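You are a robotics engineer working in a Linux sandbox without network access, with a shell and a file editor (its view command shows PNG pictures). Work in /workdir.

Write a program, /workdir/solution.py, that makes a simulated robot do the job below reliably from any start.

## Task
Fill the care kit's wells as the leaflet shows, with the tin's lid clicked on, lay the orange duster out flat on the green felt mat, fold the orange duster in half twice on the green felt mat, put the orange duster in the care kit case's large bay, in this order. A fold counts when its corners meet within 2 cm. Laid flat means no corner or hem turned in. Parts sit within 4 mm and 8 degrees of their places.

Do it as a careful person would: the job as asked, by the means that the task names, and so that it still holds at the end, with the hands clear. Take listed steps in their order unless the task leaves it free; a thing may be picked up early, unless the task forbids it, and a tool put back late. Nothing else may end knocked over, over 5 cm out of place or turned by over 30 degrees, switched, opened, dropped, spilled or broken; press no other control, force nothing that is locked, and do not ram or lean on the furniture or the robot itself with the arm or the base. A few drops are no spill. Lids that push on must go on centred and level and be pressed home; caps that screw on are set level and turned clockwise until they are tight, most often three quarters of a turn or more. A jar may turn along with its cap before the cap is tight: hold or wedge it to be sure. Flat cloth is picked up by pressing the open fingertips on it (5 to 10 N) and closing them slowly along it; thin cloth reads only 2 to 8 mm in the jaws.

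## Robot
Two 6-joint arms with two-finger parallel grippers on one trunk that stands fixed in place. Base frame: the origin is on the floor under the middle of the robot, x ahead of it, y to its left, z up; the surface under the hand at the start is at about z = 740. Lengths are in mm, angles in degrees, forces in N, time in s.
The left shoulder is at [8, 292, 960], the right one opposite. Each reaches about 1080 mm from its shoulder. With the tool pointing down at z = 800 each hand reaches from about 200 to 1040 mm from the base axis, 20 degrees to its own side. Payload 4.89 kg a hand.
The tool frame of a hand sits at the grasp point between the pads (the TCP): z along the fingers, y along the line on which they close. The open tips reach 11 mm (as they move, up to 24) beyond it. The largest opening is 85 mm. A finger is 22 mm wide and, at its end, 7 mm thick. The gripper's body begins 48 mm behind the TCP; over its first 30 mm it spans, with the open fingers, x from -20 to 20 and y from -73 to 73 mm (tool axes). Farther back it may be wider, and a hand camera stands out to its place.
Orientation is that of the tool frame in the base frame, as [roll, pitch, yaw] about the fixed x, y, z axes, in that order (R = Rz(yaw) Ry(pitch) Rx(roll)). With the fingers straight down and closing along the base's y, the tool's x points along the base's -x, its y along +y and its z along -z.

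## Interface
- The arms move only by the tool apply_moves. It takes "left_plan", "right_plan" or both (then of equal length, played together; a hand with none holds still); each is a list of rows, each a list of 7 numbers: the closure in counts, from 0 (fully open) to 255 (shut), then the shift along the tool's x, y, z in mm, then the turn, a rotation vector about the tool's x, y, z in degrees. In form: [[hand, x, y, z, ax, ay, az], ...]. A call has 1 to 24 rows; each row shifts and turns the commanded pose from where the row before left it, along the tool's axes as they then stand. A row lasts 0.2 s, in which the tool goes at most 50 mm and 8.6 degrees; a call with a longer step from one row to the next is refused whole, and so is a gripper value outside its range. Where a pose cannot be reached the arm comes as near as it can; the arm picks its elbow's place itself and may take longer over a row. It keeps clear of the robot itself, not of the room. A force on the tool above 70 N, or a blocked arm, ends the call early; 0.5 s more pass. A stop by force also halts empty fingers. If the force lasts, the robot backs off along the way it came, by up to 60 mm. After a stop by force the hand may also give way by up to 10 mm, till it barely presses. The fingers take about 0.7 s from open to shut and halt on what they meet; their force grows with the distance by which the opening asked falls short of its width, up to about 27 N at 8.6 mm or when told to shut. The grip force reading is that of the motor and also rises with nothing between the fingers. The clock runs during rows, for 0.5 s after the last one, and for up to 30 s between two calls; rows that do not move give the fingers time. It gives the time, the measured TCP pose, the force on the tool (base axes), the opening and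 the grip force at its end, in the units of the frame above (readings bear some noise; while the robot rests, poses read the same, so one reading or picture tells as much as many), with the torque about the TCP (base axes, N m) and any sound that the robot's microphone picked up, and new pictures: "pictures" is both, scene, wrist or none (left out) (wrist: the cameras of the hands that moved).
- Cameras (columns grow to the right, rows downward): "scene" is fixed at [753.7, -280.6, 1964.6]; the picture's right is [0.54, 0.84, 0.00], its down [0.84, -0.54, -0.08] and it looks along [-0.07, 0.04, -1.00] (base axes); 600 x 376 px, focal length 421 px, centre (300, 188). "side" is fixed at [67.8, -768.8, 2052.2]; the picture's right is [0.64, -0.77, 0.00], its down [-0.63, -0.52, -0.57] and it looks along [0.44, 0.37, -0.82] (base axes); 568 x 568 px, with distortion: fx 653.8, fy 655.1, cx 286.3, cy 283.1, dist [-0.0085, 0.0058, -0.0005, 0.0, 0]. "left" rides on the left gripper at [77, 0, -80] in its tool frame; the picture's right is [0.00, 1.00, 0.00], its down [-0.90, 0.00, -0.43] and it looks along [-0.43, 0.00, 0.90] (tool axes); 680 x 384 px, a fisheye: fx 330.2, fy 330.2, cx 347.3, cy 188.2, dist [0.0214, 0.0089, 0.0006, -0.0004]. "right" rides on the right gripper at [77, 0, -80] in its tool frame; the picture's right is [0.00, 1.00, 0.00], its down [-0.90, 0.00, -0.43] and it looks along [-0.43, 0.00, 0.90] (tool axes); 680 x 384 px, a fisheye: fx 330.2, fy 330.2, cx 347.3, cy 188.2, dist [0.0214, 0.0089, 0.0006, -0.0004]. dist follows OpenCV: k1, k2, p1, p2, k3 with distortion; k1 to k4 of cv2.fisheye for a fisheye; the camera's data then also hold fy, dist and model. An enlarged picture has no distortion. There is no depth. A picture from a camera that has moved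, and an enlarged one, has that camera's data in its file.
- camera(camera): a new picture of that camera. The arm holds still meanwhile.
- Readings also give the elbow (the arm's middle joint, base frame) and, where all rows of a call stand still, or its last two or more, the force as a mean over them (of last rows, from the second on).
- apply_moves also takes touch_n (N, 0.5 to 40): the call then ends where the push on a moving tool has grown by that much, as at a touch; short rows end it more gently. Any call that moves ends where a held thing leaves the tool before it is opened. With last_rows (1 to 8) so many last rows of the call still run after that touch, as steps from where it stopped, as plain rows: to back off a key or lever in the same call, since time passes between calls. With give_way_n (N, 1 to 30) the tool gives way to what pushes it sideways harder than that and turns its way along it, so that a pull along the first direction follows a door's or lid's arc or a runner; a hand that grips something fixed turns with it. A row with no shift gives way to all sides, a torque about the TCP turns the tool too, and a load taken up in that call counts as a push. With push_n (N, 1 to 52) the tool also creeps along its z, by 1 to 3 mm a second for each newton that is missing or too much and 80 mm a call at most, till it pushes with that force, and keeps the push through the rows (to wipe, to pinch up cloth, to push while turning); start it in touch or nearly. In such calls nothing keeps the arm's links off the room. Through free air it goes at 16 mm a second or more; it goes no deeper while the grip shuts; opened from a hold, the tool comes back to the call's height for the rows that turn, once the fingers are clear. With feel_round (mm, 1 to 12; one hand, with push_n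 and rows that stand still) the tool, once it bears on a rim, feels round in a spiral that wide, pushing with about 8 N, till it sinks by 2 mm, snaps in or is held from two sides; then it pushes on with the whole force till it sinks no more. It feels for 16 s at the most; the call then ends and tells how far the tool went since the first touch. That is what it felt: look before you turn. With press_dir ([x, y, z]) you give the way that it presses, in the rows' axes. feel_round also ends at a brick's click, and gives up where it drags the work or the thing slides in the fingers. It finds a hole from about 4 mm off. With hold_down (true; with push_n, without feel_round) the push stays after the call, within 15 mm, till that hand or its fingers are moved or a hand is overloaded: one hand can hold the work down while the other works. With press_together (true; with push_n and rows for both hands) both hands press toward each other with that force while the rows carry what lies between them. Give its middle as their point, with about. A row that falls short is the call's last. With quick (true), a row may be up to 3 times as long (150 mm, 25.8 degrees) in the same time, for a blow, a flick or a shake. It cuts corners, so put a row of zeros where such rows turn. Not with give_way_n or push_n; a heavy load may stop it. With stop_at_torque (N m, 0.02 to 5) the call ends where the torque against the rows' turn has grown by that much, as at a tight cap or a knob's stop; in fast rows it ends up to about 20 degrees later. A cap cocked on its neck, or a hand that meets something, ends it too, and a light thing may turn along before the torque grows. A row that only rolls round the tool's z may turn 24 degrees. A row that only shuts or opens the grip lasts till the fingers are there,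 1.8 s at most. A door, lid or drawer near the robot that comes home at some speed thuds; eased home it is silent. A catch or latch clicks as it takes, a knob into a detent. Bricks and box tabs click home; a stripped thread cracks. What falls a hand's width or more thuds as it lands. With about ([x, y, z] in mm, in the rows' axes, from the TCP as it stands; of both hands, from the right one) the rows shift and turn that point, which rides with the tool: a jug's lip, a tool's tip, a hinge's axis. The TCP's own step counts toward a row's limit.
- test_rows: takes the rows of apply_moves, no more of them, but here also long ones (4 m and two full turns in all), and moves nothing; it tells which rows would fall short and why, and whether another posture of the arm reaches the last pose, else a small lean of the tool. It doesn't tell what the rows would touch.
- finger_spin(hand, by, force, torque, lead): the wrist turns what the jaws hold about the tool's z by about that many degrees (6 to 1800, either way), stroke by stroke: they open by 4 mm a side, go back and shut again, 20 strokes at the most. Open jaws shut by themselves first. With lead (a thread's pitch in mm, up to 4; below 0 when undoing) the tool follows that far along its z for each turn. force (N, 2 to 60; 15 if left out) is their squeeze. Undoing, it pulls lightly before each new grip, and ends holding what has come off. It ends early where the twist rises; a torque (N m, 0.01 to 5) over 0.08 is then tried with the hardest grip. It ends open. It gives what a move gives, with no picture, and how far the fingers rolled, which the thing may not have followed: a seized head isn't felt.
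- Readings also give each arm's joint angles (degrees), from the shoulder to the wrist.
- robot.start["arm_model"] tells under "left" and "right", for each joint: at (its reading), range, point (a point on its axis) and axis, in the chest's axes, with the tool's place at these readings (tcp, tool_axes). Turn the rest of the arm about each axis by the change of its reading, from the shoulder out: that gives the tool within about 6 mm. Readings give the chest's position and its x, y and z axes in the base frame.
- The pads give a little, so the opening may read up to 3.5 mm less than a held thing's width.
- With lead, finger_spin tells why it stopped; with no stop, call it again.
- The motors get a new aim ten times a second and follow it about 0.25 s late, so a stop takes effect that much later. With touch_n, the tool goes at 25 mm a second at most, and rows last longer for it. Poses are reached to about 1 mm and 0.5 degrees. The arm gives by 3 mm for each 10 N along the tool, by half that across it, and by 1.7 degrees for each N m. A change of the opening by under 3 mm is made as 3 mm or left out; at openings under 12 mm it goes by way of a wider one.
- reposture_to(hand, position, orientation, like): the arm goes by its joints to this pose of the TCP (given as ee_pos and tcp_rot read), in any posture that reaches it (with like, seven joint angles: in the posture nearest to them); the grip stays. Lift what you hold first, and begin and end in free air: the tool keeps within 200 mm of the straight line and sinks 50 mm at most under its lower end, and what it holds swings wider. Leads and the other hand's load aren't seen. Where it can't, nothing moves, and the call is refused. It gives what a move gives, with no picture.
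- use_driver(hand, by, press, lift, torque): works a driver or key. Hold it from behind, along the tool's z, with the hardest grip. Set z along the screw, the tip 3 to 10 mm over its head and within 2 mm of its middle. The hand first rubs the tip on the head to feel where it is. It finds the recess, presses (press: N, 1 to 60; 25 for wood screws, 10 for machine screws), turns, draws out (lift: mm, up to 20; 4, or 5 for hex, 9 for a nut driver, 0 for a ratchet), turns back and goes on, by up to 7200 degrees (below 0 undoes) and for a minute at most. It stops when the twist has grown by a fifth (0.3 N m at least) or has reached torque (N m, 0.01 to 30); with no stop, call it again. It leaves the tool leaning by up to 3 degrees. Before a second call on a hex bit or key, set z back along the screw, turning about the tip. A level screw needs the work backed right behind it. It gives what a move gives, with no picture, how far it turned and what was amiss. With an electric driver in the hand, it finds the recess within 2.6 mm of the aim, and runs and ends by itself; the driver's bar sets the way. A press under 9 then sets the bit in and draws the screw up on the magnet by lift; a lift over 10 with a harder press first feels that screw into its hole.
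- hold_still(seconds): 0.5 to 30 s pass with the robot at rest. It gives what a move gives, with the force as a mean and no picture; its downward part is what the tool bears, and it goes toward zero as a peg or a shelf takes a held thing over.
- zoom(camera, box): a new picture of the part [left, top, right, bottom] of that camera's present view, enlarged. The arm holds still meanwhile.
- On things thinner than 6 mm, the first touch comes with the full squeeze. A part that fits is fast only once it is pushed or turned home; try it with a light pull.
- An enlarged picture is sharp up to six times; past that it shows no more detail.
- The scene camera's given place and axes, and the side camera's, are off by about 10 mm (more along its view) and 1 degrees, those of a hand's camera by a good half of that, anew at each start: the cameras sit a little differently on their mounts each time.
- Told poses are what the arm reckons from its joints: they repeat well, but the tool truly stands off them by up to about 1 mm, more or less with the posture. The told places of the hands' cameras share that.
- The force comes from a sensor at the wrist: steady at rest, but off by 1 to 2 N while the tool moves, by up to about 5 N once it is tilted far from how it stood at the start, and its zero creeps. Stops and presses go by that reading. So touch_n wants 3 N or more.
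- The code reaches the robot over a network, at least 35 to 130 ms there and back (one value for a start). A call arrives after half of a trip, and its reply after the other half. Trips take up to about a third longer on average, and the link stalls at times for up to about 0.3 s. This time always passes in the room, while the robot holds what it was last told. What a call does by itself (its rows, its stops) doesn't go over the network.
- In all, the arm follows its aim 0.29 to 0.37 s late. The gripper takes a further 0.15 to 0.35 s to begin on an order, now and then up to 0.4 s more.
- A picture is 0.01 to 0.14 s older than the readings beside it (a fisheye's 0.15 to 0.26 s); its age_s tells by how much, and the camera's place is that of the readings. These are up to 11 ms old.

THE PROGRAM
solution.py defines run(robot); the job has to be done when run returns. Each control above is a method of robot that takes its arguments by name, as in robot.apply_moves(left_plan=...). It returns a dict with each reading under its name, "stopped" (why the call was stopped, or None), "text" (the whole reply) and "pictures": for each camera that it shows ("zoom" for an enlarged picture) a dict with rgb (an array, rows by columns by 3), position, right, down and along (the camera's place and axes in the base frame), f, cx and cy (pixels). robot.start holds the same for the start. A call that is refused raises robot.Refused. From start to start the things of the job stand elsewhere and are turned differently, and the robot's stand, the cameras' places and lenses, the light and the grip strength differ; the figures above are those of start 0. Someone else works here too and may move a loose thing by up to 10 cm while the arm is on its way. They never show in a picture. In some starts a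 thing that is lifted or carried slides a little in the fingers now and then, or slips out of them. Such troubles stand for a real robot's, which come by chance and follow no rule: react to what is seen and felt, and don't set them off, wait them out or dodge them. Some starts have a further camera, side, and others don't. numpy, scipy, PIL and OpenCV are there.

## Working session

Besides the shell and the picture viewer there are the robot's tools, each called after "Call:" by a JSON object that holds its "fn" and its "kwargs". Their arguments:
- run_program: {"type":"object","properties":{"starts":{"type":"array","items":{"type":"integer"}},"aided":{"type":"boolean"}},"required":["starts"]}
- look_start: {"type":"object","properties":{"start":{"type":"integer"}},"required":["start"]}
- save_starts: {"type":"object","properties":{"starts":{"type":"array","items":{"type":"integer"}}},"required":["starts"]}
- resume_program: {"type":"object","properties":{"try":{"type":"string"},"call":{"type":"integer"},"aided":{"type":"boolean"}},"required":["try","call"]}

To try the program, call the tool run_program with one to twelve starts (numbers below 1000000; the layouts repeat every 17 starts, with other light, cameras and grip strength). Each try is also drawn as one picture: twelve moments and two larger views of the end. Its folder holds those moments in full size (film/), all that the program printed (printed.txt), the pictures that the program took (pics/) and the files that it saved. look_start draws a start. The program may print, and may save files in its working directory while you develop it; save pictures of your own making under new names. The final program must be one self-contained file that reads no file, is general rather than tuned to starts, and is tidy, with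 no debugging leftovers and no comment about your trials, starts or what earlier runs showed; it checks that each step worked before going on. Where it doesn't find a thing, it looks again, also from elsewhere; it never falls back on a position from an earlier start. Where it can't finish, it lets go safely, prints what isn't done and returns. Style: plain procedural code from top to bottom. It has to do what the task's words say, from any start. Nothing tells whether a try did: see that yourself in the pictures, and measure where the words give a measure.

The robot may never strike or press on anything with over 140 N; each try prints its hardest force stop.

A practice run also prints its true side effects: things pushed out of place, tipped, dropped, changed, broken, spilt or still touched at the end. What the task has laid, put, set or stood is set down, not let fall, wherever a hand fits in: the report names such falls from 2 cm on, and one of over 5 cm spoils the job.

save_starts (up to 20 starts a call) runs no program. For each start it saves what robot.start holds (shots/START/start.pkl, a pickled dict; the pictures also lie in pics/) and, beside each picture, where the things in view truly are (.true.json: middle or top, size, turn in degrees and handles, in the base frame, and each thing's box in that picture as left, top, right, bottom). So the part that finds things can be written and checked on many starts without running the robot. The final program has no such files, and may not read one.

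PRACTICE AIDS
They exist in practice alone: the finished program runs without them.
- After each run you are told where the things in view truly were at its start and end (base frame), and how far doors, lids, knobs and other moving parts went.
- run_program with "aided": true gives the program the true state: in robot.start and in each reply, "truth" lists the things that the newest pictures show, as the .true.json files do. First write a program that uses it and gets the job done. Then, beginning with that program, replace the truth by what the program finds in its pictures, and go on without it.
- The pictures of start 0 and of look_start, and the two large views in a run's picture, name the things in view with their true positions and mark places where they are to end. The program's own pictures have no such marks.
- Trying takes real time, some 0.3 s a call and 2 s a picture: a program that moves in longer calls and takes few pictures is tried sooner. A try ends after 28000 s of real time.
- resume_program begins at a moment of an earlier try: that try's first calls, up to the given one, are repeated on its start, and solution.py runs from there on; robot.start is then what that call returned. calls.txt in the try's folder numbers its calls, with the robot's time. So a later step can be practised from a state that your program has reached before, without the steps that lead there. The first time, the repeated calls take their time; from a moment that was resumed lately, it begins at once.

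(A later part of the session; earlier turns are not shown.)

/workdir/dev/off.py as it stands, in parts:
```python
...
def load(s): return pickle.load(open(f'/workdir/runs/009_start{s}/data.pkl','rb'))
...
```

```bash
cd /workdir; cat dev/p5_kit.py
```

```text
# ---------------------------------------------------------------- getting to know the table

SIDE = {"left": 1, "right": -1}
CRUISE = 900.0


def beside_mat(ahead, left, z):
    return at_height(W["mat"] + (ahead, left, 0), z)


def look(hand, point, yaw=0.0, pitch=0.0):
    go(hand, point, yaw, pitch, rest=1)
    return take(hand)


def rise(hand, z=CRUISE):
    point = W["aim"][hand][0]
    if point[2] < z - 1:
        go(hand, at_height(point, z))


def park(hand, busy=None):
    """Takes a hand off to its own side, well away from the place where the other one will be busy."""
    aside = 420 if busy is None else max(420, SIDE[hand] * (busy - W["mat"])[1] + 330)
    point = vec(min(W["mat"][0] - 130, 640), W["mat"][1] + SIDE[hand] * aside, 960)
    if np.linalg.norm(point - W["aim"][hand][0]) > 10:
        rise(hand)
        go(hand, point, 0)


def calibrate(hand):
    """Looks at the mat from four sides and fits the hand camera's mount to it."""
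    for attempt in range(3):
        back = 40 * attempt
        pictures = [look(hand, beside_mat(ahead - back, SIDE[hand] * aside, z), SIDE[hand] * yaw)
                    for ahead, aside, z, yaw in ((-70, 20, 1060, 0), (-60, 110, 960, 80), (-110, 120, 900, 0),
                                                 (-60, 110, 960, -80))]
        balance(hand, pictures)
        if fit_outlines([("mat", picture) for picture in pictures], (36, 14, 5, 3), remount=True) > 0.35:
            return pictures
    raise Unfinished(f"the {hand} camera doesn't make out the mat's edges")


def find_mat(robot):
    pictures = [dict(picture, camera=camera, gap=85) for camera, picture in robot.start["pictures"].items()]
    for left in (300, 0, -300, None):
        middle = search_mat(pictures)
        if middle is not None:
            W["mat"], W["mat place"] = middle, vec(*middle, 0)
            return
        if left is not None:
            glide({hand: [(vec(560, left + SIDE[hand] * 250, 1100), down(0))] for hand in HANDS}, rest=1)
            pictures = [take(camera) for camera in ("scene", *HANDS)]
    raise Unfinished("the green mat isn't found")


def case_point(x, y, z):
    return placed(W["case"], (x, y, z))


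def nearest_yaw(hand, point, yaw, period=180.0):
    """Of the yaws that close the fingers along the same line, the one that is easiest on the wrist."""
    middle = azimuth(hand, point)
    return middle + wrap(yaw - middle, period)


def fit_case(picture, holding=None):
    """Fits the case's place to a picture of the right hand. Tells whether the fit is good."""
    before = W["case"]
    parts = seated_parts() + ([(holding, *in_hand("right"))] if holding else [])
    share = fit_outlines([("case", behind(picture, parts))], (14, 6, 3, 2))
    note("case", share, W["case"] - before)
    return share > 0.42


def find_case(holding=None):
    """Searches the table to the right of the mat for the case, and fits its place closely."""
    pictures = []
    for ahead, left in ((-30, -340), (-110, -250), (-110, -480), (-110, 0)):
        pictures.append(look("right", beside_mat(ahead, left, 1040)))
        place = search_case(pictures)
        if place is not None:
            W["case"] = place
            fit_case(pictures[-1], holding)
            if fit_case(look_into_case(0), holding):
                return
    raise Unfinished("the case isn't found")


def look_into_case(turn):
    point = case_point(0, INSERT[1], 140)
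    return look("right", point, nearest_yaw("right", point, W["case"][3], 90) + turn)


def duster_cells(pictures, z=750.0, cell=4.0):
    """The level cells round the mat, and which of them the duster covers."""
    cells = grid(beside_mat(-20, 60, z), (260, 400), cell)
    orange = top_view(pictures, cells, lambda picture: evidence(picture, "duster") > 0)[0] > 0.5
    labels, count = ndimage.label(ndimage.binary_opening(orange & on_table(cells, -15), iterations=2))
    if not count:
        return cells, labels > 0
    return cells, ndimage.binary_fill_holes(labels == 1 + np.argmax(np.bincount(labels.ravel())[1:]))


def survey():
    """Looks over the table with the left hand; notes where the duster and the loose parts are."""
    park("right")
    rise("left")
    pictures = [look("left", beside_mat(ahead, left, 950)) for ahead, left in
                ((-110, 60), (-130, 200), (-10, 280), (-130, 380), (-30, 480))]
    cells, covered = duster_cells(pictures)
    W["duster"] = cells[covered]
    W["parts"], W["survey"] = {}, pictures
    for name in SHAPES:
        if name not in W["filled"]:
            score, foot, axes = search_part(name, pictures, beside_mat(-20, 200, TABLE), (210, 400))
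            note("survey", name, score, foot)
            if score > -0.05:
                W["parts"][name] = (foot, axes)


# ---------------------------------------------------------------- picking up and setting down

# Where each part is gripped: its width there, and the height of the fingertips over its foot.
GRIPS = {"tin": (52, 15.5), "lid": (52, 1.2), "brush": (31, 17), "slicker": (22, 16.5), "eraser": (18, 17),
         "dauber": (26.5, 12.6), "dye": (27, 28), "oil": (32, 32)}


def body(name, foot, axes):
    return foot + skeleton(name).reshape(-1, 3) @ axes.T


def seated_parts():
    return [(name, seat(name)[0], spin(UP, seat(name)[1])) for name in W["filled"]]


def obstacles(without=None):
    """Points on the leaflet, the case and the parts, which the gripper has to keep clear of."""
    leaflet = [beside_mat(85 + 0.73 * up, left, TABLE + up) for up in range(0, 270, 10) for left in range(200, 640, 10)]
    loose = [body(name, *place) for name, place in W["parts"].items() if name != without]
    rim = placed(W["case"], rectangle(CASE, RIM, 8)[0])
    return np.vstack([leaflet, rim, *loose, *(body(*part) for part in seated_parts())])


def clearance(tips, yaw, opening, points):
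    """The least level distance from these points to an upright gripper with its fingertips at this place."""
    ahead, aside, up = ((points - tips) @ spin(UP, yaw)).T
    blocks = ((-3, -11, 11, opening / 2 + 8), (16, -13, 13, opening / 2 + 16), (38, -20, 20, opening / 2 + 34),
              (72, -45, 45, 60), (72, -105, 0, 25))
    return min(np.hypot(np.maximum(0, np.maximum(back - ahead, ahead - front)),
                        np.maximum(0, np.abs(aside) - half))[up > level].min(initial=99)
               for level, back, front, half in blocks)


def grip_yaw(hand, name):
    """The yaw at which the hand best takes a part, and the room that it then has."""
    foot, axes = W["parts"][name]
    width, height = GRIPS[name]
    points = np.vstack([obstacles(name), W["duster"]])
    middle = azimuth(hand, foot)
    yaws = middle + (np.arange(-150, 151, 10) if is_round(name) else wrap(bearing(axes[:, 0]) - middle + vec(0, 180)))
    rooms = [clearance(foot + height * UP, yaw, width + 12, points) for yaw in yaws]
    best = np.argmax([min(room, 15) - abs(yaw - middle) / 30 - 50 * (abs(yaw - middle) > 165)
                      for yaw, room in zip(yaws, rooms)])
    return yaws[best], rooms[best]


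def inspect(hand, name):
    """Looks closely at a part where it was last seen, and follows it if it has moved. Tells whether it is there."""
    for _ in range(3):
        foot = W["parts"][name][0]
        picture = look(hand, at_height(foot, 865), grip_yaw(hand, name)[0])
        score, place, axes = search_part(name, [picture], foot, 130)
        score, place, axes = fit_part(name, [picture], place, axes, sliding(name), 1, 0.1)
        note("inspect", name, score, place)
        if score < 0.05:
            return False
        W["parts"][name] = (place, axes)
        if np.linalg.norm(place - foot) < 20 and abs(grip_yaw(hand, name)[0] - yaw_of(hand)) < 40:
            return True
    return False


def held(hand):
    return -9 < gap(hand) - W["width"] < 4


def in_hand(hand):
    """The foot and the axes of the part that this hand holds."""
    point, axes = pose(hand)
    return point + axes @ W["hold"][0], axes @ W["hold"][1]


def hold_at(foot, yaw):
    """The pose of the hand, at this yaw, that holds the part over this foot point and as upright as it can."""
    axes = W["hold"][1].T
    axes = spin(unit(np.cross(axes[:, 2], -UP)), max(0, lean_of(axes) - 60)) @ axes
    axes = spin(UP, yaw + 90 - bearing(axes[:, 1])) @ axes
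    return foot - axes @ W["hold"][0], axes


def pick(hand, name):
    """Grips a part that has just been inspected, and lifts it. Tells whether the hand holds it."""
    foot, axes = W["parts"][name]
    width, height = GRIPS[name]
    yaw, room = grip_yaw(hand, name)
    W["grip"][hand] = counts(width + 12 + np.clip(room - 4, 0, 10))
    glide({hand: [(at_height(foot, 865), down(yaw)), (foot + (SHAPES[name][-1][2] + 38) * UP, down(yaw))]}, rest=1)
    score, place, axes = fit_part(name, [take(hand)], foot, axes, sliding(name), 1, 0.1)
    note("close", name, score, place - foot, place)
    if score < -0.1 or np.linalg.norm(place - foot) > 4:
        return False
    point = place + (height + tip_length(width)) * UP
    if not move(hand, point, step=5, touch_n=5, rest=1):
        move(hand, point + point - pose(hand)[0])
        set_jaws(hand, 0, 2)
        on_side = name == "slicker" and abs(gap(hand) - SHAPES[name][-1][2]) < 2
        if on_side or -5 < gap(hand) - width < 4:
            offset = down(yaw).T @ (place - pose(hand)[0]) * (1, 0, 1)
            rolled = down(0) @ spin((1, 0, 0), 90 * on_side)
            W["hold"], W["width"] = (offset + on_side * (vec(0, 0, -11) - 14 * rolled[:, 2]), rolled), gap(hand)
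            note("picked", name, hand, room, offset)
            del W["parts"][name]
            return True
        set_jaws(hand, width + 16)
    note("missed", name)
    return False


def detour(hand, name, start, goal):
    """A point on the way such that the part passes over few other things, and never off the table."""
    wells = placed(W["case"], grid(vec(*INSERT[:2], 0), INSERT[2:], 10.0).reshape(-1, 3))
    things = cKDTree(np.vstack([obstacles(), W["duster"], wells])[:, :2])
    vias = [(start + goal) / 2, *(via for via in grid((start + goal) / 2, 320, 40.0).reshape(-1, 3)
                                  if on_table(via, 40) and slack(hand, at_height(via, 890), down(0)) > 12)]

    def cost(via):
        total = 0.0
        for first, last in ((start, via), (via, goal)):
            points = np.linspace(first, last, 30)
            over = things.query(points[:, :2])[0] < SHAPES[name][0][3] + 8
            total += np.linalg.norm(last - first) * (1 + np.mean(5 * over + 20 * ~on_table(points, 25)))
        return total

    return min(vias, key=cost)


def carry(hand, name, foot, yaw):
    """Takes the held part up, across and to a place above this foot point. Tells whether it's still held."""
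    start, goal = (at_height(point, 835) for point in (in_hand(hand)[0], foot))
    point, axes = W["aim"][hand]
    first, last = (at_height(point, hold_at(goal, yaw)[0][2]), axes), hold_at(goal, yaw)
    via = detour(hand, name, start, goal)
    halfway = (first[0] + last[0] - start - goal) / 2 + via
    if not glide({hand: [first, (halfway, last[1] if lean_of(axes) > 5 else down((yaw_of(hand) + yaw) / 2)), last]}, step=30):
        if held(hand):
            return True
    note("LOST", name, hand, pose(hand)[0], take(hand))
    if not held(hand):
        W["lost"] = (name, pose(hand)[0])
    return held(hand)


def relay_spot():
    """The roomiest free place on the mat that both hands reach."""
    cells = grid(W["mat"], MAT_HALF - 50, 15.0).reshape(-1, 3)
    cells = np.array([cell for cell in cells if min(slack(hand, at_height(cell, 890), down(0)) for hand in HANDS) > 12])
    points = np.vstack([obstacles(), W["duster"]])
    rooms = np.array([np.linalg.norm((points - cell)[:, :2], axis=1).min() for cell in cells])
    return cells[np.argmax(np.minimum(rooms, 95) + 0.05 * (cells[:, 1] - cells[:, 0]))]


def set_down(hand, name):
    """Stands the held part on a free place from where the right hand can take it."""
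    spot = relay_spot()
    yaw = azimuth(hand, spot)
    if not carry(hand, name, spot, yaw):
        return
    move(hand, *hold_at(spot + (16 if lean_of(W["aim"][hand][1]) < 5 else 45) * UP, yaw))
    move(hand, *hold_at(spot - 6 * UP, yaw), step=1.5, touch_n=4)
    note("set down", name, in_hand(hand)[0] - spot)
    set_jaws(hand, W["width"] + 18)
    shift(hand, -45 * W["aim"][hand][1][:, 2])
    W["parts"][name] = (spot, spin(UP, yaw))


def stands_level(name):
    foot, axes = W["parts"][name]
    rim = foot + skeleton(name)[0] @ axes.T
    return on_mat(rim, -3).all() or not on_mat(rim, 3).any()


def pick_fallen(hand, name, foot, axes):
    """Grips a part that leans or lies, with the hand tipped so that it can stand the part up. Tells whether it holds it."""
    across = unit(np.cross(axes[:, 2], UP)) if is_round(name) else axes[:, 1]
    if abs(across[2]) > 0.6:
        across = axes[:, 0] if name == "eraser" else axes[:, 2]
    forward = unit(np.cross(across, UP))
    tipped = np.degrees(np.arctan2(axes[:, 2] @ forward, axes[2, 2])) if abs(across @ axes[:, 2]) < 0.5 else 0.0
    pitch = np.clip(abs(tipped) - 35, 0, 58)
    yaw = bearing(forward * np.sign(tipped)) if pitch else nearest_yaw(hand, foot, bearing(forward))
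    tool = down(yaw, -pitch)
    shape = body(name, foot, axes)
    middle = foot + axes[:, 2] * min(SHAPES[name][-1][2] / 2, 30 if name != "dauber" else 14)
    tips = middle + 9 * tool[:, 2]
    tips[2] = max(tips[2], shape[:, 2].min() + 1.5 + 11 * np.sin(np.radians(pitch)))
    width = np.ptp(shape @ tool[:, 1])
    point = tips - tip_length(width) * tool[:, 2]
    W["grip"][hand] = counts(width + 20)
    glide({hand: [(at_height(point - 50 * tool[:, 2], 880), tool), (point - 50 * tool[:, 2], tool)]})
    move(hand, point, step=4, touch_n=5)
    if not -6 < set_jaws(hand, 0, 2) - width < 4:
        set_jaws(hand, width + 20)
        shift(hand, -50 * tool[:, 2])
        return False
    point, tool = pose(hand)
    W["hold"], W["width"] = (tool.T @ (foot - point), tool.T @ axes), gap(hand)
    note("picked fallen", name, tipped, pitch, width)
    return True


def recover(name, near):
    """Finds a part that has slipped out of the fingers or tipped over, and stands it on a free place."""
    hand = "right" if slack("right", at_height(near, 960), down(0)) > 40 or in_case(near, 100) else "left"
    park(other(hand), near)
    W["grip"][hand] = 0.0
    rise(hand)
    for z, half, turns in ((1000, 260, (0,)), (890, 50, (-100, 0, 100))):
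        point = at_height(near, z)
        point[0] = min(point[0], W["mat"][0] + (160 if point[1] < W["mat"][1] + 100 else 60))
        pictures = [behind(look(hand, point, azimuth(hand, point) + turn), seated_parts()) for turn in turns]
        score, foot, axes = search_fallen(name, pictures, near, half)
        note("fallen", name, score, foot, axes[:, 2], pictures[-1])
        near = foot + axes[:, 2] * SHAPES[name][-1][2] / 2
        if score < -0.2:
            return
    if axes[2, 2] > 0.99:
        W["parts"][name] = (foot, spin(UP, bearing(axes[:, 0])))
        if in_case(foot) and pick(hand, name):
            set_down(hand, name)
    elif pick_fallen(hand, name, foot, axes):
        set_down(hand, name)


def uncover_parts():
    """Finds the loose parts; if one is missing or the duster lies against one, the duster is moved first."""
    survey()
    rims = [foot + skeleton(name)[0] @ axes.T for name, (foot, axes) in W["parts"].items()]
    room = min([np.linalg.norm((W["duster"][:, None] - rim)[..., :2], axis=2).min(initial=99) for rim in rims] + [99])
    note("room", room, len(W["parts"]))
    if len(W["duster"]) and (room < 16 or len(W["parts"]) + len(W["filled"]) < len(SHAPES)):
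        move_duster_aside()
        survey()


def hand_for(name):
    return "right" if slack("right", at_height(W["parts"][name][0], 890), down(0)) > 10 else "left"


def in_the_way(name):
    """The part that has to be moved before the gripper fits round this one; the part itself if there is none."""
    yaw, room = grip_yaw(hand_for(name), name)
    tips = W["parts"][name][0] + GRIPS[name][1] * UP
    near = [neighbour for neighbour, place in W["parts"].items()
            if neighbour != name and clearance(tips, yaw, GRIPS[name][0] + 12, body(neighbour, *place)) < 5]
    return max(near, key=lambda neighbour: grip_yaw(hand_for(neighbour), neighbour)[1], default=name)


def fetch(wanted):
    """Gets a part upright into the right hand, by way of the left one where that is needed."""
    for _ in range(12):
        if "lost" in W:
            recover(*W.pop("lost"))
            continue
        if wanted not in W["parts"]:
            uncover_parts()
        if wanted not in W["parts"]:
            W["lost"] = (wanted, search_fallen(wanted, W["survey"], beside_mat(-20, 200, TABLE), (210, 400))[1])
            continue
        name = in_the_way(wanted)
        hand = hand_for(name)
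        park(other(hand), W["parts"][name][0])
        W["grip"][hand] = 0.0
        rise(hand, 865)
        if not inspect(hand, name):
            W["lost"] = (name, W["parts"].pop(name)[0])
            continue
        direct = hand == "right" and name == wanted and stands_level(name)
        if pick(hand, name):
            if direct and in_hand(hand)[1][2, 2] > 0.9:
                return
            set_down(hand, name)
    raise Unfinished(f"the {wanted} can't be picked up")


# ---------------------------------------------------------------- filling the wells

def seat(name):
    """Where a part's foot belongs, and the yaw at which the hand puts it there."""
    x, y = WELLS["tin" if name == "lid" else name][:2]
    point = case_point(x, y, FLOOR + (23 + W["tin"] if name == "lid" else 0))
    return point, nearest_yaw("right", point, W["case"][3] + (90 if name == "eraser" else 0))


def press(hand, newtons, rows=8, **options):
    play({hand: [W["aim"][hand]] * rows}, push_n=newtons, **options)


def hover(name):
    """Brings the held part over its place, and makes sure that the case is still there."""
    for _ in range(3):
        foot, yaw = seat(name)
        if not carry("right", name, foot, yaw):
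            return False
        move("right", *hold_at(foot + 40 * UP, yaw), rest=1)
        if not fit_case(take("right"), name):
            rise("right")
            find_case(name)
        if np.linalg.norm(seat(name)[0] - foot) < 5:
            return True
    return False


def poise(foot, yaw):
    """Brings the held part to this foot point from above, correcting the arm's error on the way."""
    move("right", *hold_at(foot + 6 * UP, yaw), rest=1)
    shift("right", (foot - in_hand("right")[0]) * (1, 1, 0) - 6 * UP)


def insert(name):
    """Lowers the held part into its well, trying round about till it goes in. Tells whether it did."""
    foot, yaw = seat(name)
    yaw = yaw_of("right") + wrap(yaw - yaw_of("right"), 180)
    mouth = foot[2] + FOAM - FLOOR
    offsets = sorted(itertools.product(np.arange(-4.2, 4.3, 1.4), (0, -1.2, 1.2, -2.4, 2.4)),
                     key=lambda offset: np.hypot(offset[0], 1.6 * offset[1]))
    for offset in offsets[:21]:
        poise(at_height(foot + spin(UP, yaw) @ (*offset, 0), mouth + 8), yaw)
        shift("right", -14 * UP, step=1.5, touch_n=4)
        note("lowered", name, np.round(offset, 1), in_hand("right")[0] - foot)
        if not held("right"):
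            W["lost"] = (name, foot)
            return False
        if in_hand("right")[0][2] < mouth - 4.5:
            lowest = max(foot[2] - 1, mouth + 1 - GRIPS[name][1])
            shift("right", (lowest - in_hand("right")[0][2]) * UP, step=2, touch_n=8)
            return True
        shift("right", 8 * UP)
    return False


def close_tin():
    """Sets the held lid on the tin and presses it. Tells whether it went down over the rim."""
    foot, yaw = seat("lid")
    poise(foot + 14 * UP, yaw_of("right") + wrap(yaw - yaw_of("right"), 180))
    shift("right", -17 * UP, step=1.5, touch_n=4)
    note("lowered", "lid", in_hand("right")[0] - foot, W["clicks"])
    if in_hand("right")[0][2] > foot[2] + 3.5:
        press("right", 20, feel_round=4)
    press("right", 25)
    note("ended", "lid", in_hand("right")[0] - foot, W["clicks"])
    return W["clicks"] > 0 or in_hand("right")[0][2] < foot[2] + 3


def standing_proud(name):
    """Presses on a part's top with the shut fingers. Returns how much higher it is than when it sits home."""
    top = seat(name)[0] + (SHAPES[name][-1][2] + tip_length(0)) * UP
    move("right", top + 22 * UP)
    set_jaws("right", 0)
    move("right", top - 3 * UP, step=2, touch_n=4)
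    if name == "lid" or pose("right")[0][2] > top[2] + 4:
        press("right", 35 if name == "lid" else 8)
    excess = pose("right")[0][2] - top[2]
    note("proud", name, excess, W["clicks"])
    rise("right", 865)
    return excess


def fill(name):
    """Puts a part in its place in the kit, and feels whether it sits home."""
    for _ in range(4):
        fetch(name)
        if not hover(name):
            continue
        if close_tin() if name == "lid" else insert(name):
            set_jaws("right", GRIPS[name][0] + 6)
            excess = standing_proud(name)
            if abs(excess) < 5.5 and (name != "lid" or W["clicks"]):
                W["tin"] = excess + 0.5 if name == "tin" else W["tin"]
                W["filled"].append(name)
                return
            W["parts"][name] = (seat(name)[0] + excess * UP, spin(UP, seat(name)[1]))
            if not pick("right", name):
                W["lost"] = (name, W["parts"].pop(name)[0])
        if "lost" not in W:
            set_down("right", name)
    raise Unfinished(f"the {name} doesn't go into its place")
```

```bash
cd /workdir; cat dev/xc.py dev/x4.py dev/x5.py dev/x10.py dev/off.py dev/rows.py dev/lg; sed -n 1,60p dev/p4_parts.py; python3 - <<'E'
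import json,glob
t=json.load(open(glob.glob('/workdir/shots/0/**/*scene*.true.json',recursive=True)[0]))
for x in (t if isinstance(t,list) else t.get('things',t)):
    if 'duster' in x['name'] or 'mat' in x['name'] or 'case' in x['name']: print(x)
E
```

```text
SIDE={'left':1,'right':-1}
def mat(): return np.array(truth('green felt mat')['top'])
def pinch(h,p,yaw,opening=45,push=7,z=744,tag='pinch',near=None):
    W['grip'][h]=counts(opening)
    if near is None: near=azimuth(h,p)-SIDE[h]*45
    yaw=near+wrap(yaw-near,180)
    low=at_height(p,z+tip_length(opening)+8); R=reaching(h,low,yaw)
    high=at_height(p,840)
    glide({h:[(high,reaching(h,high,yaw)),(low,R)]})
    move(h,at_height(p,z+tip_length(opening)-8),step=4,touch_n=4)
    rows=[[counts(o),0,0,0,0,0,0] for o in [opening,*np.linspace(opening,14,5)[1:],0]]
    W['reply']=W['robot'].apply_moves(**{h+'_plan':rows},push_n=push)
    W['grip'][h]=255; W['aim'][h]=pose(h); st(tag)
def park(h):
    m=mat(); go(h,vec(min(m[0]-150,600),m[1]+SIDE[h]*400,1000),0)
def letgo(h):
    set_jaws(h,45); shift(h,UP*70)
def corners():
    take('scene'); return cl()
def stretch(mid,z):
    pl,pr=pose('left')[0],pose('right')[0]
    d=np.linalg.norm((pl-pr)[:2]); d=max(170,min(d,290)-30)
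    ways={h:[] for h in HANDS}
    b=bearing(pl-pr)
    for h in HANDS:
        p=at_height((pl+pr)/2,z-120)+heading(b)*SIDE[h]*d/2
        ways[h].append((p,reaching(h,p,yaw_of(h))))
        p=at_height(mid,z)+vec(0,SIDE[h]*d/2,0)
        y=yaw_of(h)+90-b
        ways[h].append((p,reaching(h,p,y)))
    glide(ways,step=40); st('raised')
    glide({h:[(W['aim'][h][0]+vec(0,SIDE[h]*(345-d)/2,0),W['aim'][h][1])] for h in HANDS},step=4,touch_n=3.5); st('stretched')
    d=np.linalg.norm(pose('left')[0]-pose('right')[0]); log('span',d)
    return d
def lay2(x0,x1,y,d,hang,tag):
    ways={h:[] for h in HANDS}
    for h in HANDS:
        for x,z in ((x0,742+hang+30),(x0+(x1-x0)*0.5,742+hang*0.45+30),(x1,772)):
            p=vec(x,y+SIDE[h]*(d/2-3),z); ways[h].append((p,reaching(h,p,yaw_of(h))))
    glide({h:ways[h][:1] for h in HANDS},rest=2); topview(tag+'hang','side'); cl('hang')
    glide({h:ways[h][1:] for h in HANDS},step=30); st(tag)
def jawrows(hands,ops,keep,push=None):
    """keep[h]: direction (base) from the tool's middle to the finger that stays put"""
    plans={}
    for h in hands:
        R=W['aim'][h][1]; rows=[]
        for a,b in zip(ops[:-1],ops[1:]):
            d=keep[h]*(a-b)/2
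            rows.append([counts(b),*(R.T@d).tolist(),0,0,0]); W['aim'][h]=(W['aim'][h][0]+d,R)
        plans[h+'_plan']=rows; W['grip'][h]=counts(ops[-1])
    W['reply']=W['robot'].apply_moves(**plans,**({'push_n':push} if push else {}))
    if push:
        for h in hands: W['aim'][h]=pose(h)
def hempinch(spots,yaw,keep,opening=45,z=744,push=7):
    for h in spots: W['grip'][h]=counts(opening)
    ways={}
    for h,p in spots.items():
        low=at_height(p,z+tip_length(opening)+8); high=at_height(p,840)
        ways[h]=[(high,reaching(h,high,yaw)),(low,reaching(h,low,yaw))]
    glide(ways)
    for h,p in spots.items(): move(h,at_height(p,z+tip_length(opening)-8),step=4,touch_n=4)
    jawrows(list(spots),[opening,opening,*np.linspace(opening,14,5)[1:],0],keep,push); st('hempinch')
def both(mid,d,yaw=0,pitch=0):
    return {h:(mid+heading(yaw+90)*SIDE[h]*d/2,reaching(h,mid+heading(yaw+90)*SIDE[h]*d/2,yaw,pitch)) for h in HANDS}
def glide2(steps,**k):
    return glide({h:[s[h] for s in steps] for h in HANDS},**k)
def nearpinch():
    c=corners(); i=np.argsort(c[:,0])[:2]; l,r=sorted(c[i],key=lambda p:-p[1])
    t=unit(at_height(l-r,0)); n=np.cross(t,UP); yaw=bearing(n)
    hempinch({'left':l-t*32+n*7,'right':r+t*32+n*7},yaw,{'left':-t,'right':t})
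    save('held',np.hstack([take(h)['rgb'][40:330,180:520] for h in HANDS]))
    return c,l,r,yaw
def release2(yaw=0,push=None):
    t=heading(yaw+90)
    jawrows(HANDS,[0,15,30,45],{'left':-t,'right':t},push); st('open')
    save('open',np.hstack([take(h)['rgb'][40:330,180:520] for h in HANDS]))
    glide({h:[(W['aim'][h][0]+UP*70,W['aim'][h][1])] for h in HANDS})
    m=mat(); glide2([both(vec(m[0]-170,m[1],950),500),both(vec(m[0]-170,m[1],1000),800)])
def drag(h):
    m=mat(); s=SIDE[h]; x=m[0]-70
    a=vec(x,m[1]+40-s*150,1140)
    p=at_height(pose(h)[0],1000)
    y=yaw_of(h)
    glide({h:[(p,reaching(h,p,y)),(a,reaching(h,a,y))]},rest=2); c=corners()
    L=pose(h)[0][2]-c[:,2].min(); tip=int(np.argmin(c[:,2]))
    pts=[at_height(a,742+L+10),vec(x,a[1]+s*160,742+L*0.5),vec(x,a[1]+s*310,790)]
    glide({h:[(p,reaching(h,p,y)) for p in pts]},step=35); st('dragged')
    topview('kite'); return tip
def run(robot):
    dbegin(robot); m=mat(); park('left')
    c=cl(); cen=np.array(truth('orange duster')['centre'])
    i=2; u=unit(at_height(cen-c[i],0))
    pinch('right',c[i]+u*30,bearing(u),55)
    tip=drag('right'); c=cl(); u=unit(at_height(pose('right')[0]-c[tip],0))
    pinch('left',c[tip]+u*33,bearing(u),near=90); letgo('right'); park('right')
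    tip=drag('left'); c=cl(); u=unit(at_height(pose('left')[0]-c[tip],0))
    pinch('right',c[tip]+u*40+np.cross(UP,u)*12,bearing(u),near=90)
    held=[int(np.argmin(np.linalg.norm(c-pose(h)[0],axis=1))) for h in HANDS]
    d=stretch(vec(m[0]-130,m[1]+40,0),1000)
    lay2(m[0]-150,m[0]+50,m[1]+20,d,185,'tri')
    letgo('right'); park('right'); topview('tri'); c=cl()
    tip=int(np.argmin(c[:,0]))
    pinch('right',c[tip]+heading(0)*33,0,near=0)
    d=stretch(vec(m[0]-130,m[1]+40,0),1030)
    lay2(m[0]-160,m[0]+85,m[1]+30,d,255,'sq')
    for h in HANDS: W['grip'][h]=counts(45)
    play({h:[W['aim'][h]] for h in HANDS})
    for h in HANDS: shift(h,UP*70); park(h)
    topview('sq'); cl()
def run(robot):
    dbegin(robot); m=mat()
    for k in range(2):
        c,l,r,yaw=nearpinch()
        pl,pr=pose('left')[0],pose('right')[0]; d=np.linalg.norm(pl-pr); mid=(pl+pr)/2
        edge=m[0]-222
        glide2([both(at_height(mid+vec(30,0,0),900),d,yaw),both(vec(mid[0],m[1],1040),d),both(vec(edge-50,m[1],1040),d)],rest=2); st('hang'); corners(); topview('hang','side')
        glide2([both(vec(edge-50,m[1],830),d),both(vec(edge+60,m[1],800),d),both(vec(m[0]+100,m[1],790),d),both(vec(m[0]+120,m[1],772),d)],step=35); st('laid'); corners()
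        release2(); topview('flat'); cl()
    c,l,r,yaw=nearpinch()
    pl,pr=pose('left')[0],pose('right')[0]; d=np.linalg.norm(pl-pr); mid=(pl+pr)/2
    far=c[np.argsort(c[:,0])[2:]].mean(0); n=at_height(far-mid,0); D=np.linalg.norm(n); n=unit(n)
    glide2([both(at_height(mid+n*D*s,768+z),d,yaw) for s,z in ((0.08,45),(0.3,95),(0.5,105),(0.75,75),(0.95,25),(1.0,8))],step=25); st('folded'); corners()
    release2(yaw); topview('fold'); cl()
def run(robot):
    dbegin(robot)
    try:
        find_mat(robot); park('right'); calibrate('left'); park('left')
        pictures=calibrate('right'); find_case()
        q=fit_outlines([('mat',p) for p in pictures]+[('case',look_into_case(t)) for t in (0,-90,90)],(7,4,2,2),True)
        note('case',q,W['case'],truth('care kit case')['centre'],truth('care kit case')['yaw'])
        for name in SHAPES: fill(name)
    except Unfinished as e: log('UNFINISHED',e)
    finally: pickle.dump(W.get('keep'),open('keep.pkl','wb'))
import sys,pickle,glob,json,time
for f in sorted(glob.glob('/workdir/dev/p[0-9]*.py')): exec(open(f).read())
from PIL import Image
np.set_printoptions(suppress=True,linewidth=200,precision=2)
W['mount']={}; W['gain']={}
STARTS=[17,2,3,4,5,8,9,11,12,13,14,24]
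def load(s): return pickle.load(open(f'/workdir/runs/009_start{s}/data.pkl','rb'))
def loadcal(s):
    W.update(pickle.load(open(f'/workdir/dev/cal{s}.pkl','rb'))); return load(s)
def montage(ims,cols,out,scale=1):
    ims=[i if i.dtype==np.uint8 else np.clip(i*255,0,255).astype(np.uint8) for i in ims]
    h=max(i.shape[0] for i in ims); w=max(i.shape[1] for i in ims)
    rows=-(-len(ims)//cols); M=np.zeros((rows*h,cols*w,3),np.uint8)
    for k,i in enumerate(ims):
        if i.ndim==2: i=np.dstack([i]*3)
        M[k//cols*h:k//cols*h+i.shape[0],k%cols*w:k%cols*w+i.shape[1]]=i
    if scale!=1: M=cv2.resize(M,None,fx=scale,fy=scale,interpolation=cv2.INTER_AREA if scale<1 else cv2.INTER_CUBIC)
    Image.fromarray(M).save('/workdir/pics/'+out)
def truths(s):
    T={}
    for f in glob.glob(f'/workdir/shots/{s}/pics/*.true.json'):
        j=json.load(open(f))
        for t in (j if isinstance(j,list) else j.get('things',j)): T[t['name']]=t
    return T
W['base']={'left':vec(60,420,960),'right':vec(60,-420,960)}
FULL=dict(tin='beeswax tin',lid='beeswax tin lid',brush='buffing brush',slicker='edge slicker',eraser='suede eraser',dauber='wool dauber',dye='leather dye bottle',oil='leather oil bottle')
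def tpose(T,n):
    t=T[FULL[n]]; return vec(*t['centre'][:2],t['foot_top_z'][0]), t['yaw']+(90 if n=='eraser' else 0)
import sys,glob
from PIL import Image, ImageDraw
out,h,pat=sys.argv[1],int(sys.argv[2]),sys.argv[3]
rows=[]
for d in sys.argv[4:]:
    r=[]
    for f in sorted(sum([glob.glob(f'{d}/{p}') for p in pat.split(',')],[])):
        im=Image.open(f).convert('RGB'); im=im.resize((im.width*h//im.height,h),Image.LANCZOS)
        ImageDraw.Draw(im).text((3,3),d.split('/')[-1]+' '+f.split('/')[-1][:-4],fill=(255,0,255)); r.append(im)
    cur=[];w=0
    for im in r:
        if w+im.width>2040: rows.append(cur);cur=[];w=0
        cur.append(im);w+=im.width
    if cur: rows.append(cur)
M=Image.new('RGB',(max(sum(i.width for i in r) for r in rows),h*len(rows)))
for j,r in enumerate(rows):
    x=0
    for im in r: M.paste(im,(x,j*h)); x+=im.width
M.save(out)
#!/bin/bash
sed -E 's/ F \[[^]]*\]//g; s/stopped in row//' /workdir/runs/$1/log.txt | cut -c1-${2:-170}


# ---------------------------------------------------------------- seeing the parts

# Redness, yellowness and lightness of each colour, and how much each of them varies.
PALETTE = {
    "table": (0, 0, 0, 0.012, 0.012, 0.35), "mat": (-0.11, 0.08, -0.3, 0.015, 0.012, 0.2),
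    "duster": (0.21, 0.15, -0.1, 0.045, 0.03, 0.45), "floor": (0.14, 0.09, -0.4, 0.03, 0.02, 0.4),
    "pine": (0.08, 0.13, 0.35, 0.03, 0.03, 0.25),
    "steel": (0.01, 0.015, -0.3, 0.02, 0.02, 0.5), "wax": (0.05, 0.17, 0.3, 0.03, 0.045, 0.17),
    "shade": (-0.08, 0.06, -1.0, 0.05, 0.035, 0.35), "green": (-0.13, 0.09, -0.3, 0.03, 0.022, 0.25),
    "print": (-0.05, 0.04, 0.15, 0.03, 0.02, 0.25), "bristles": (0.02, 0.015, -1.65, 0.03, 0.02, 0.4),
    "rosewood": (0.235, 0.07, -0.25, 0.05, 0.018, 0.35), "ebony": (0.08, 0.025, -0.95, 0.02, 0.012, 0.3, 0.035, 0, -0.3, 0.013, 0.012, 0.25),
    "band": (0.08, 0.08, 0.05, 0.022, 0.028, 0.28), "shadow": (0, 0, -0.7, 0.013, 0.013, 0.3),
    "blue": (-0.11, -0.15, -0.2, 0.03, 0.035, 0.45), "wool": (0.025, 0.04, -0.35, 0.02, 0.02, 0.35),
    "beech": (0.1, 0.11, -0.05, 0.03, 0.022, 0.35), "red": (0.35, 0.02, -0.8, 0.11, 0.02, 0.3),
    "label": (0.025, 0.04, -0.1, 0.02, 0.02, 0.35), "black": (0.01, -0.01, -0.75, 0.015, 0.015, 0.5),
    "amber": (0.13, 0.24, -0.15, 0.035, 0.05, 0.35), "white": (0.005, -0.005, 0.55, 0.015, 0.02, 0.18),
}
SURROUNDINGS = ("table", "shadow", "mat", "duster", "floor")

# Each shape is a stack of layers: colour, bottom, top, half length at the bottom and at the top, and
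# for those that are not round also half width and place along the length.
SHAPES = {
    "tin": [("steel", 0, 23, 26, 26), ("steel", 23, 30, 24.5, 24.5), ("wax", 30, 30, 23.3, 23.3)],
    "lid": [("shade", 0, 9, 26.2, 26.2), ("green", 9, 9, 26, 26), ("print", 9, 9, 21.2, 21.2),
            ("green", 9, 9, 19.6, 19.6), ("print", 9, 9, 14, 14)],
    "brush": [("bristles", 0, 15.5, 40, 40, 15.5, 0), ("rosewood", 16, 30, 40, 39.5, 15.3, 0)],
    "slicker": [("ebony", 1, 27, 42, 42, 11, 0)] + [("band", 27, 28, 1.7, 1.7, 11.2, 14 * k) for k in range(-2, 3)],
    "eraser": [("blue", 0, 33.5, 19, 19, 9, 0)],
    "dauber": [("wool", 0, 12, 14.3, 14.3), ("beech", 12, 20, 13.3, 13), ("beech", 20, 26, 13, 9),
               ("beech", 26, 50, 8.5, 9.5)],
    "dye": [("red", 0, 16, 13.5, 13.5), ("label", 16, 38, 13.7, 13.7), ("red", 38, 46, 13.5, 13.5),
            ("red", 46, 54, 13.5, 8), ("black", 55, 68, 10.3, 10.2)],
    "oil": [("amber", 0, 19, 16, 16), ("label", 19, 43, 16.2, 16.2), ("amber", 43, 53, 16, 16),
            ("amber", 53, 61, 16, 8.5), ("white", 62.5, 76, 10.5, 10.4)],
}
HALLMARKS = {"tin": {"wax": 30}, "lid": {"print": 9, "green": 9}, "brush": {"rosewood": 26},
             "slicker": {"ebony": 24, "band": 27}, "eraser": {"blue": 26}, "dauber": {"beech": 30},
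             "dye": {"red": 46}, "oil": {"amber": 52}}


def likeness(picture, colour):
    """The probability density of each pixel's tint under a colour of the palette."""
    known = picture.setdefault("likeness", {})
    if not known:
        rgb = colours(picture)
        total = rgb.sum(-1) + 0.15
        known["tints"] = np.dstack([(rgb[..., 0] - rgb[..., 1]) / total, (rgb[..., 1] - rgb[..., 2]) / total,
                                    np.log(total / 1.65)])
    if colour not in known:
        known[colour] = np.mean([(1 + np.square((known["tints"] - mean) / spread).sum(-1) / 8) ** -5.5 / spread.prod()
                                 for mean, spread in np.float32(PALETTE[colour]).reshape(-1, 2, 3)], 0)
    return known[colour]


def evidence(picture, colour):
    """For each pixel, from -1 to 1: how much more it looks like this colour than like the surroundings."""
    known = picture.setdefault("evidence", {})
    if colour not in known:
{'name': 'care kit case', 'centre': [669.0, -566.0, 753.0], 'size': [190.0, 338.0, 26.0], 'yaw': -158.0, 'tilt': 0, 'foot_top_z': [740.0, 766.0], 'box': [141, 189, 266, 326]}
{'name': 'orange duster', 'centre': [583.0, -67.0, 758.0], 'corners': [[488.0, -51.0, 741.0], [631.0, -148.0, 757.0], [666.0, -10.0, 760.0], [502.0, 25.0, 749.0]], 'top_z': 802.0, 'own_corners': [[502.0, 25.0, 749.0], [565.0, -72.0, 744.0], [556.0, -124.0, 743.0], [638.0, 12.0, 742.0]], 'lies_open': 0.27, 'box': [311, 97, 365, 165]}
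{'name': 'green felt mat', 'top': [720.0, -180.0, 742.0], 'size': [360.0, 360.0], 'yaw': -90.0}
{'name': "care kit case's large bay", 'top': [698.0, -639.0, 746.0], 'size': [174.0, 166.0], 'yaw': -158.0}
```

```bash
cd /workdir; python3 dev/rows.py pics/a.png 250 'd*.png' runs/007_start6 runs/007_start0 runs/007_start10 runs/008_start6; ls runs/007_start6 runs/008_start6; cat runs/008_start6/log.txt | cut -c1-220 | head -50
```

```text
runs/007_start6:
calls.txt
d01_kite.png
d02_kite.png
d03_trihang.png
d04_tri.png
d05_sqhang.png
d06_sq.png
film
film.png
log.txt
pics
printed.txt
solution.py

runs/008_start6:
calls.txt
d01_held.png
d02_hang.png
d03_open.png
d04_flat.png
d05_held.png
d06_hang.png
d07_open.png
d08_flat.png
d09_held.png
d10_open.png
d11_fold.png
film
film.png
log.txt
pics
printed.txt
solution.py
   cloth  [[738, 114, 767], [738, -112, 758], [550, -132, 755], [574, 124, 755]] open 0.74 top 767.0 sides [226. 189. 257. 165.]
[322s/111.7 #7] hempinch  l: [575.8  69.  767.2] gap 2.3 F [-0.9  0.3 10. ] r: [561.7 -79.3 767.3] gap 2.0 F [ 1.4 -2.1  9.9]
[339s/115.2 #10] hang  l: [ 398.2   45.4 1036.9] gap 2.3 F [-0.2 -0.2  0.2] r: [ 398.4 -105.4 1037.2] gap 2.0 F [ 0.1  0.1 -0.2]
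   cloth  [[408, 92, 800], [424, -148, 808], [379, -121, 994], [387, 52, 999]] open 0.22 top 1027.0 sides [241. 193. 173. 204.]
[362s/120.0 #13] laid  l: [790.8  44.3 769. ] gap 2.3 F [-1.  -0.2  1. ] r: [ 790.3 -103.7  768.3] gap 2.0 F [-1.1  0.2  1.7]
   cloth  [[597, 110, 743], [595, -159, 748], [769, -129, 746], [772, 54, 743]] open 0.72 top 765.0 sides [269. 177. 183. 184.]
[368s/121.4 #15] open  l: [790.5  67.1 768.9] gap 44.8 F [-0.4 -0.7  0.1] r: [ 790.2 -125.9  768.2] gap 44.5 F [0.  0.  0.3]
   cloth  [[597, 110, 744], [595, -159, 748], [770, -165, 753], [784, 74, 746]] open 0.75 top 763.0 sides [269. 175. 240. 190.]
   cloth  [[597, 110, 744], [595, -159, 748], [770, -165, 753], [784, 74, 746]] open 0.75 top 763.0 sides [269. 175. 240. 190.]
[391s/134.3 #25] hempinch  l: [604.8  54.6 767.4] gap 6.5 F [ 0.3 -1.   8.1] r: [ 603.1 -104.3  767.4] gap 2.0 F [ 0.9 -2.9  8.7]
[404s/137.8 #28] hang  l: [ 396.9   51.  1036. ] gap 1.6 F [ 0.5 -0.3  0.3] r: [ 399.1 -110.7 1037.3] gap 2.0 F [0.3 0.3 0.2]
   cloth  [[365, 70, 1002], [393, -122, 1005], [387, -174, 798], [439, 53, 755]] open 0.21 top 1032.0 sides [194. 214. 237. 258.]
[421s/142.6 #31] laid  l: [789.5  49.8 770.7] gap 1.6 F [-2.8 -1.1  5.4] r: [ 789.9 -108.5  771.2] gap 2.0 F [-3.8  0.2  8.7]
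   cloth  [[764, 69, 761], [781, -120, 744], [582, -180, 753], [530, 40, 752]] open 0.76 top 765.0 sides [191. 208. 226. 236.]
[426s/144.0 #33] open  l: [789.6  72.3 767.4] gap 45.2 F [ 0.  -0.9  0.8] r: [ 790.1 -131.   767.6] gap 44.8 F [0.  0.3 0.1]
   cloth  [[787, 94, 756], [776, -155, 747], [591, -217, 753], [531, 39, 752]] open 0.88 top 760.0 sides [249. 195. 263. 262.]
   cloth  [[787, 94, 756], [776, -155, 747], [591, -217, 753], [531, 39, 752]] open 0.88 top 760.0 sides [249. 195. 263. 262.]
[450s/157.0 #43] hempinch  l: [550.1 -11.7 767.4] gap 10.1 F [ 0.7 -0.3  8. ] r: [ 586.2 -161.9  767.5] gap 2.3 F [ 1.3 -3.4  8.7]
[464s/160.7 #46] folded  l: [763.4  44.8 772.1] gap 10.1 F [-0.4  0.2  0.4] r: [ 799.1 -104.7  771.8] gap 2.3 F [ 0.3 -0.1  0.4]
   cloth  [[791, 96, 755], [767, -150, 754], [780, -124, 757], [753, 51, 744]] open 0.36 top 774.0 sides [247.  29. 178.  60.]
[472s/162.8 #48] open  l: [758.5  66.3 772.5] gap 45.2 F [-0.2 -0.8  0.3] r: [ 803.5 -126.8  771.7] gap 45.2 F [0.3 0.2 0.3]
   cloth  [[792, 90, 756], [770, -152, 746], [795, -155, 768], [747, 57, 748]] open 0.38 top 768.0 sides [243.  33. 218.  56.]
```

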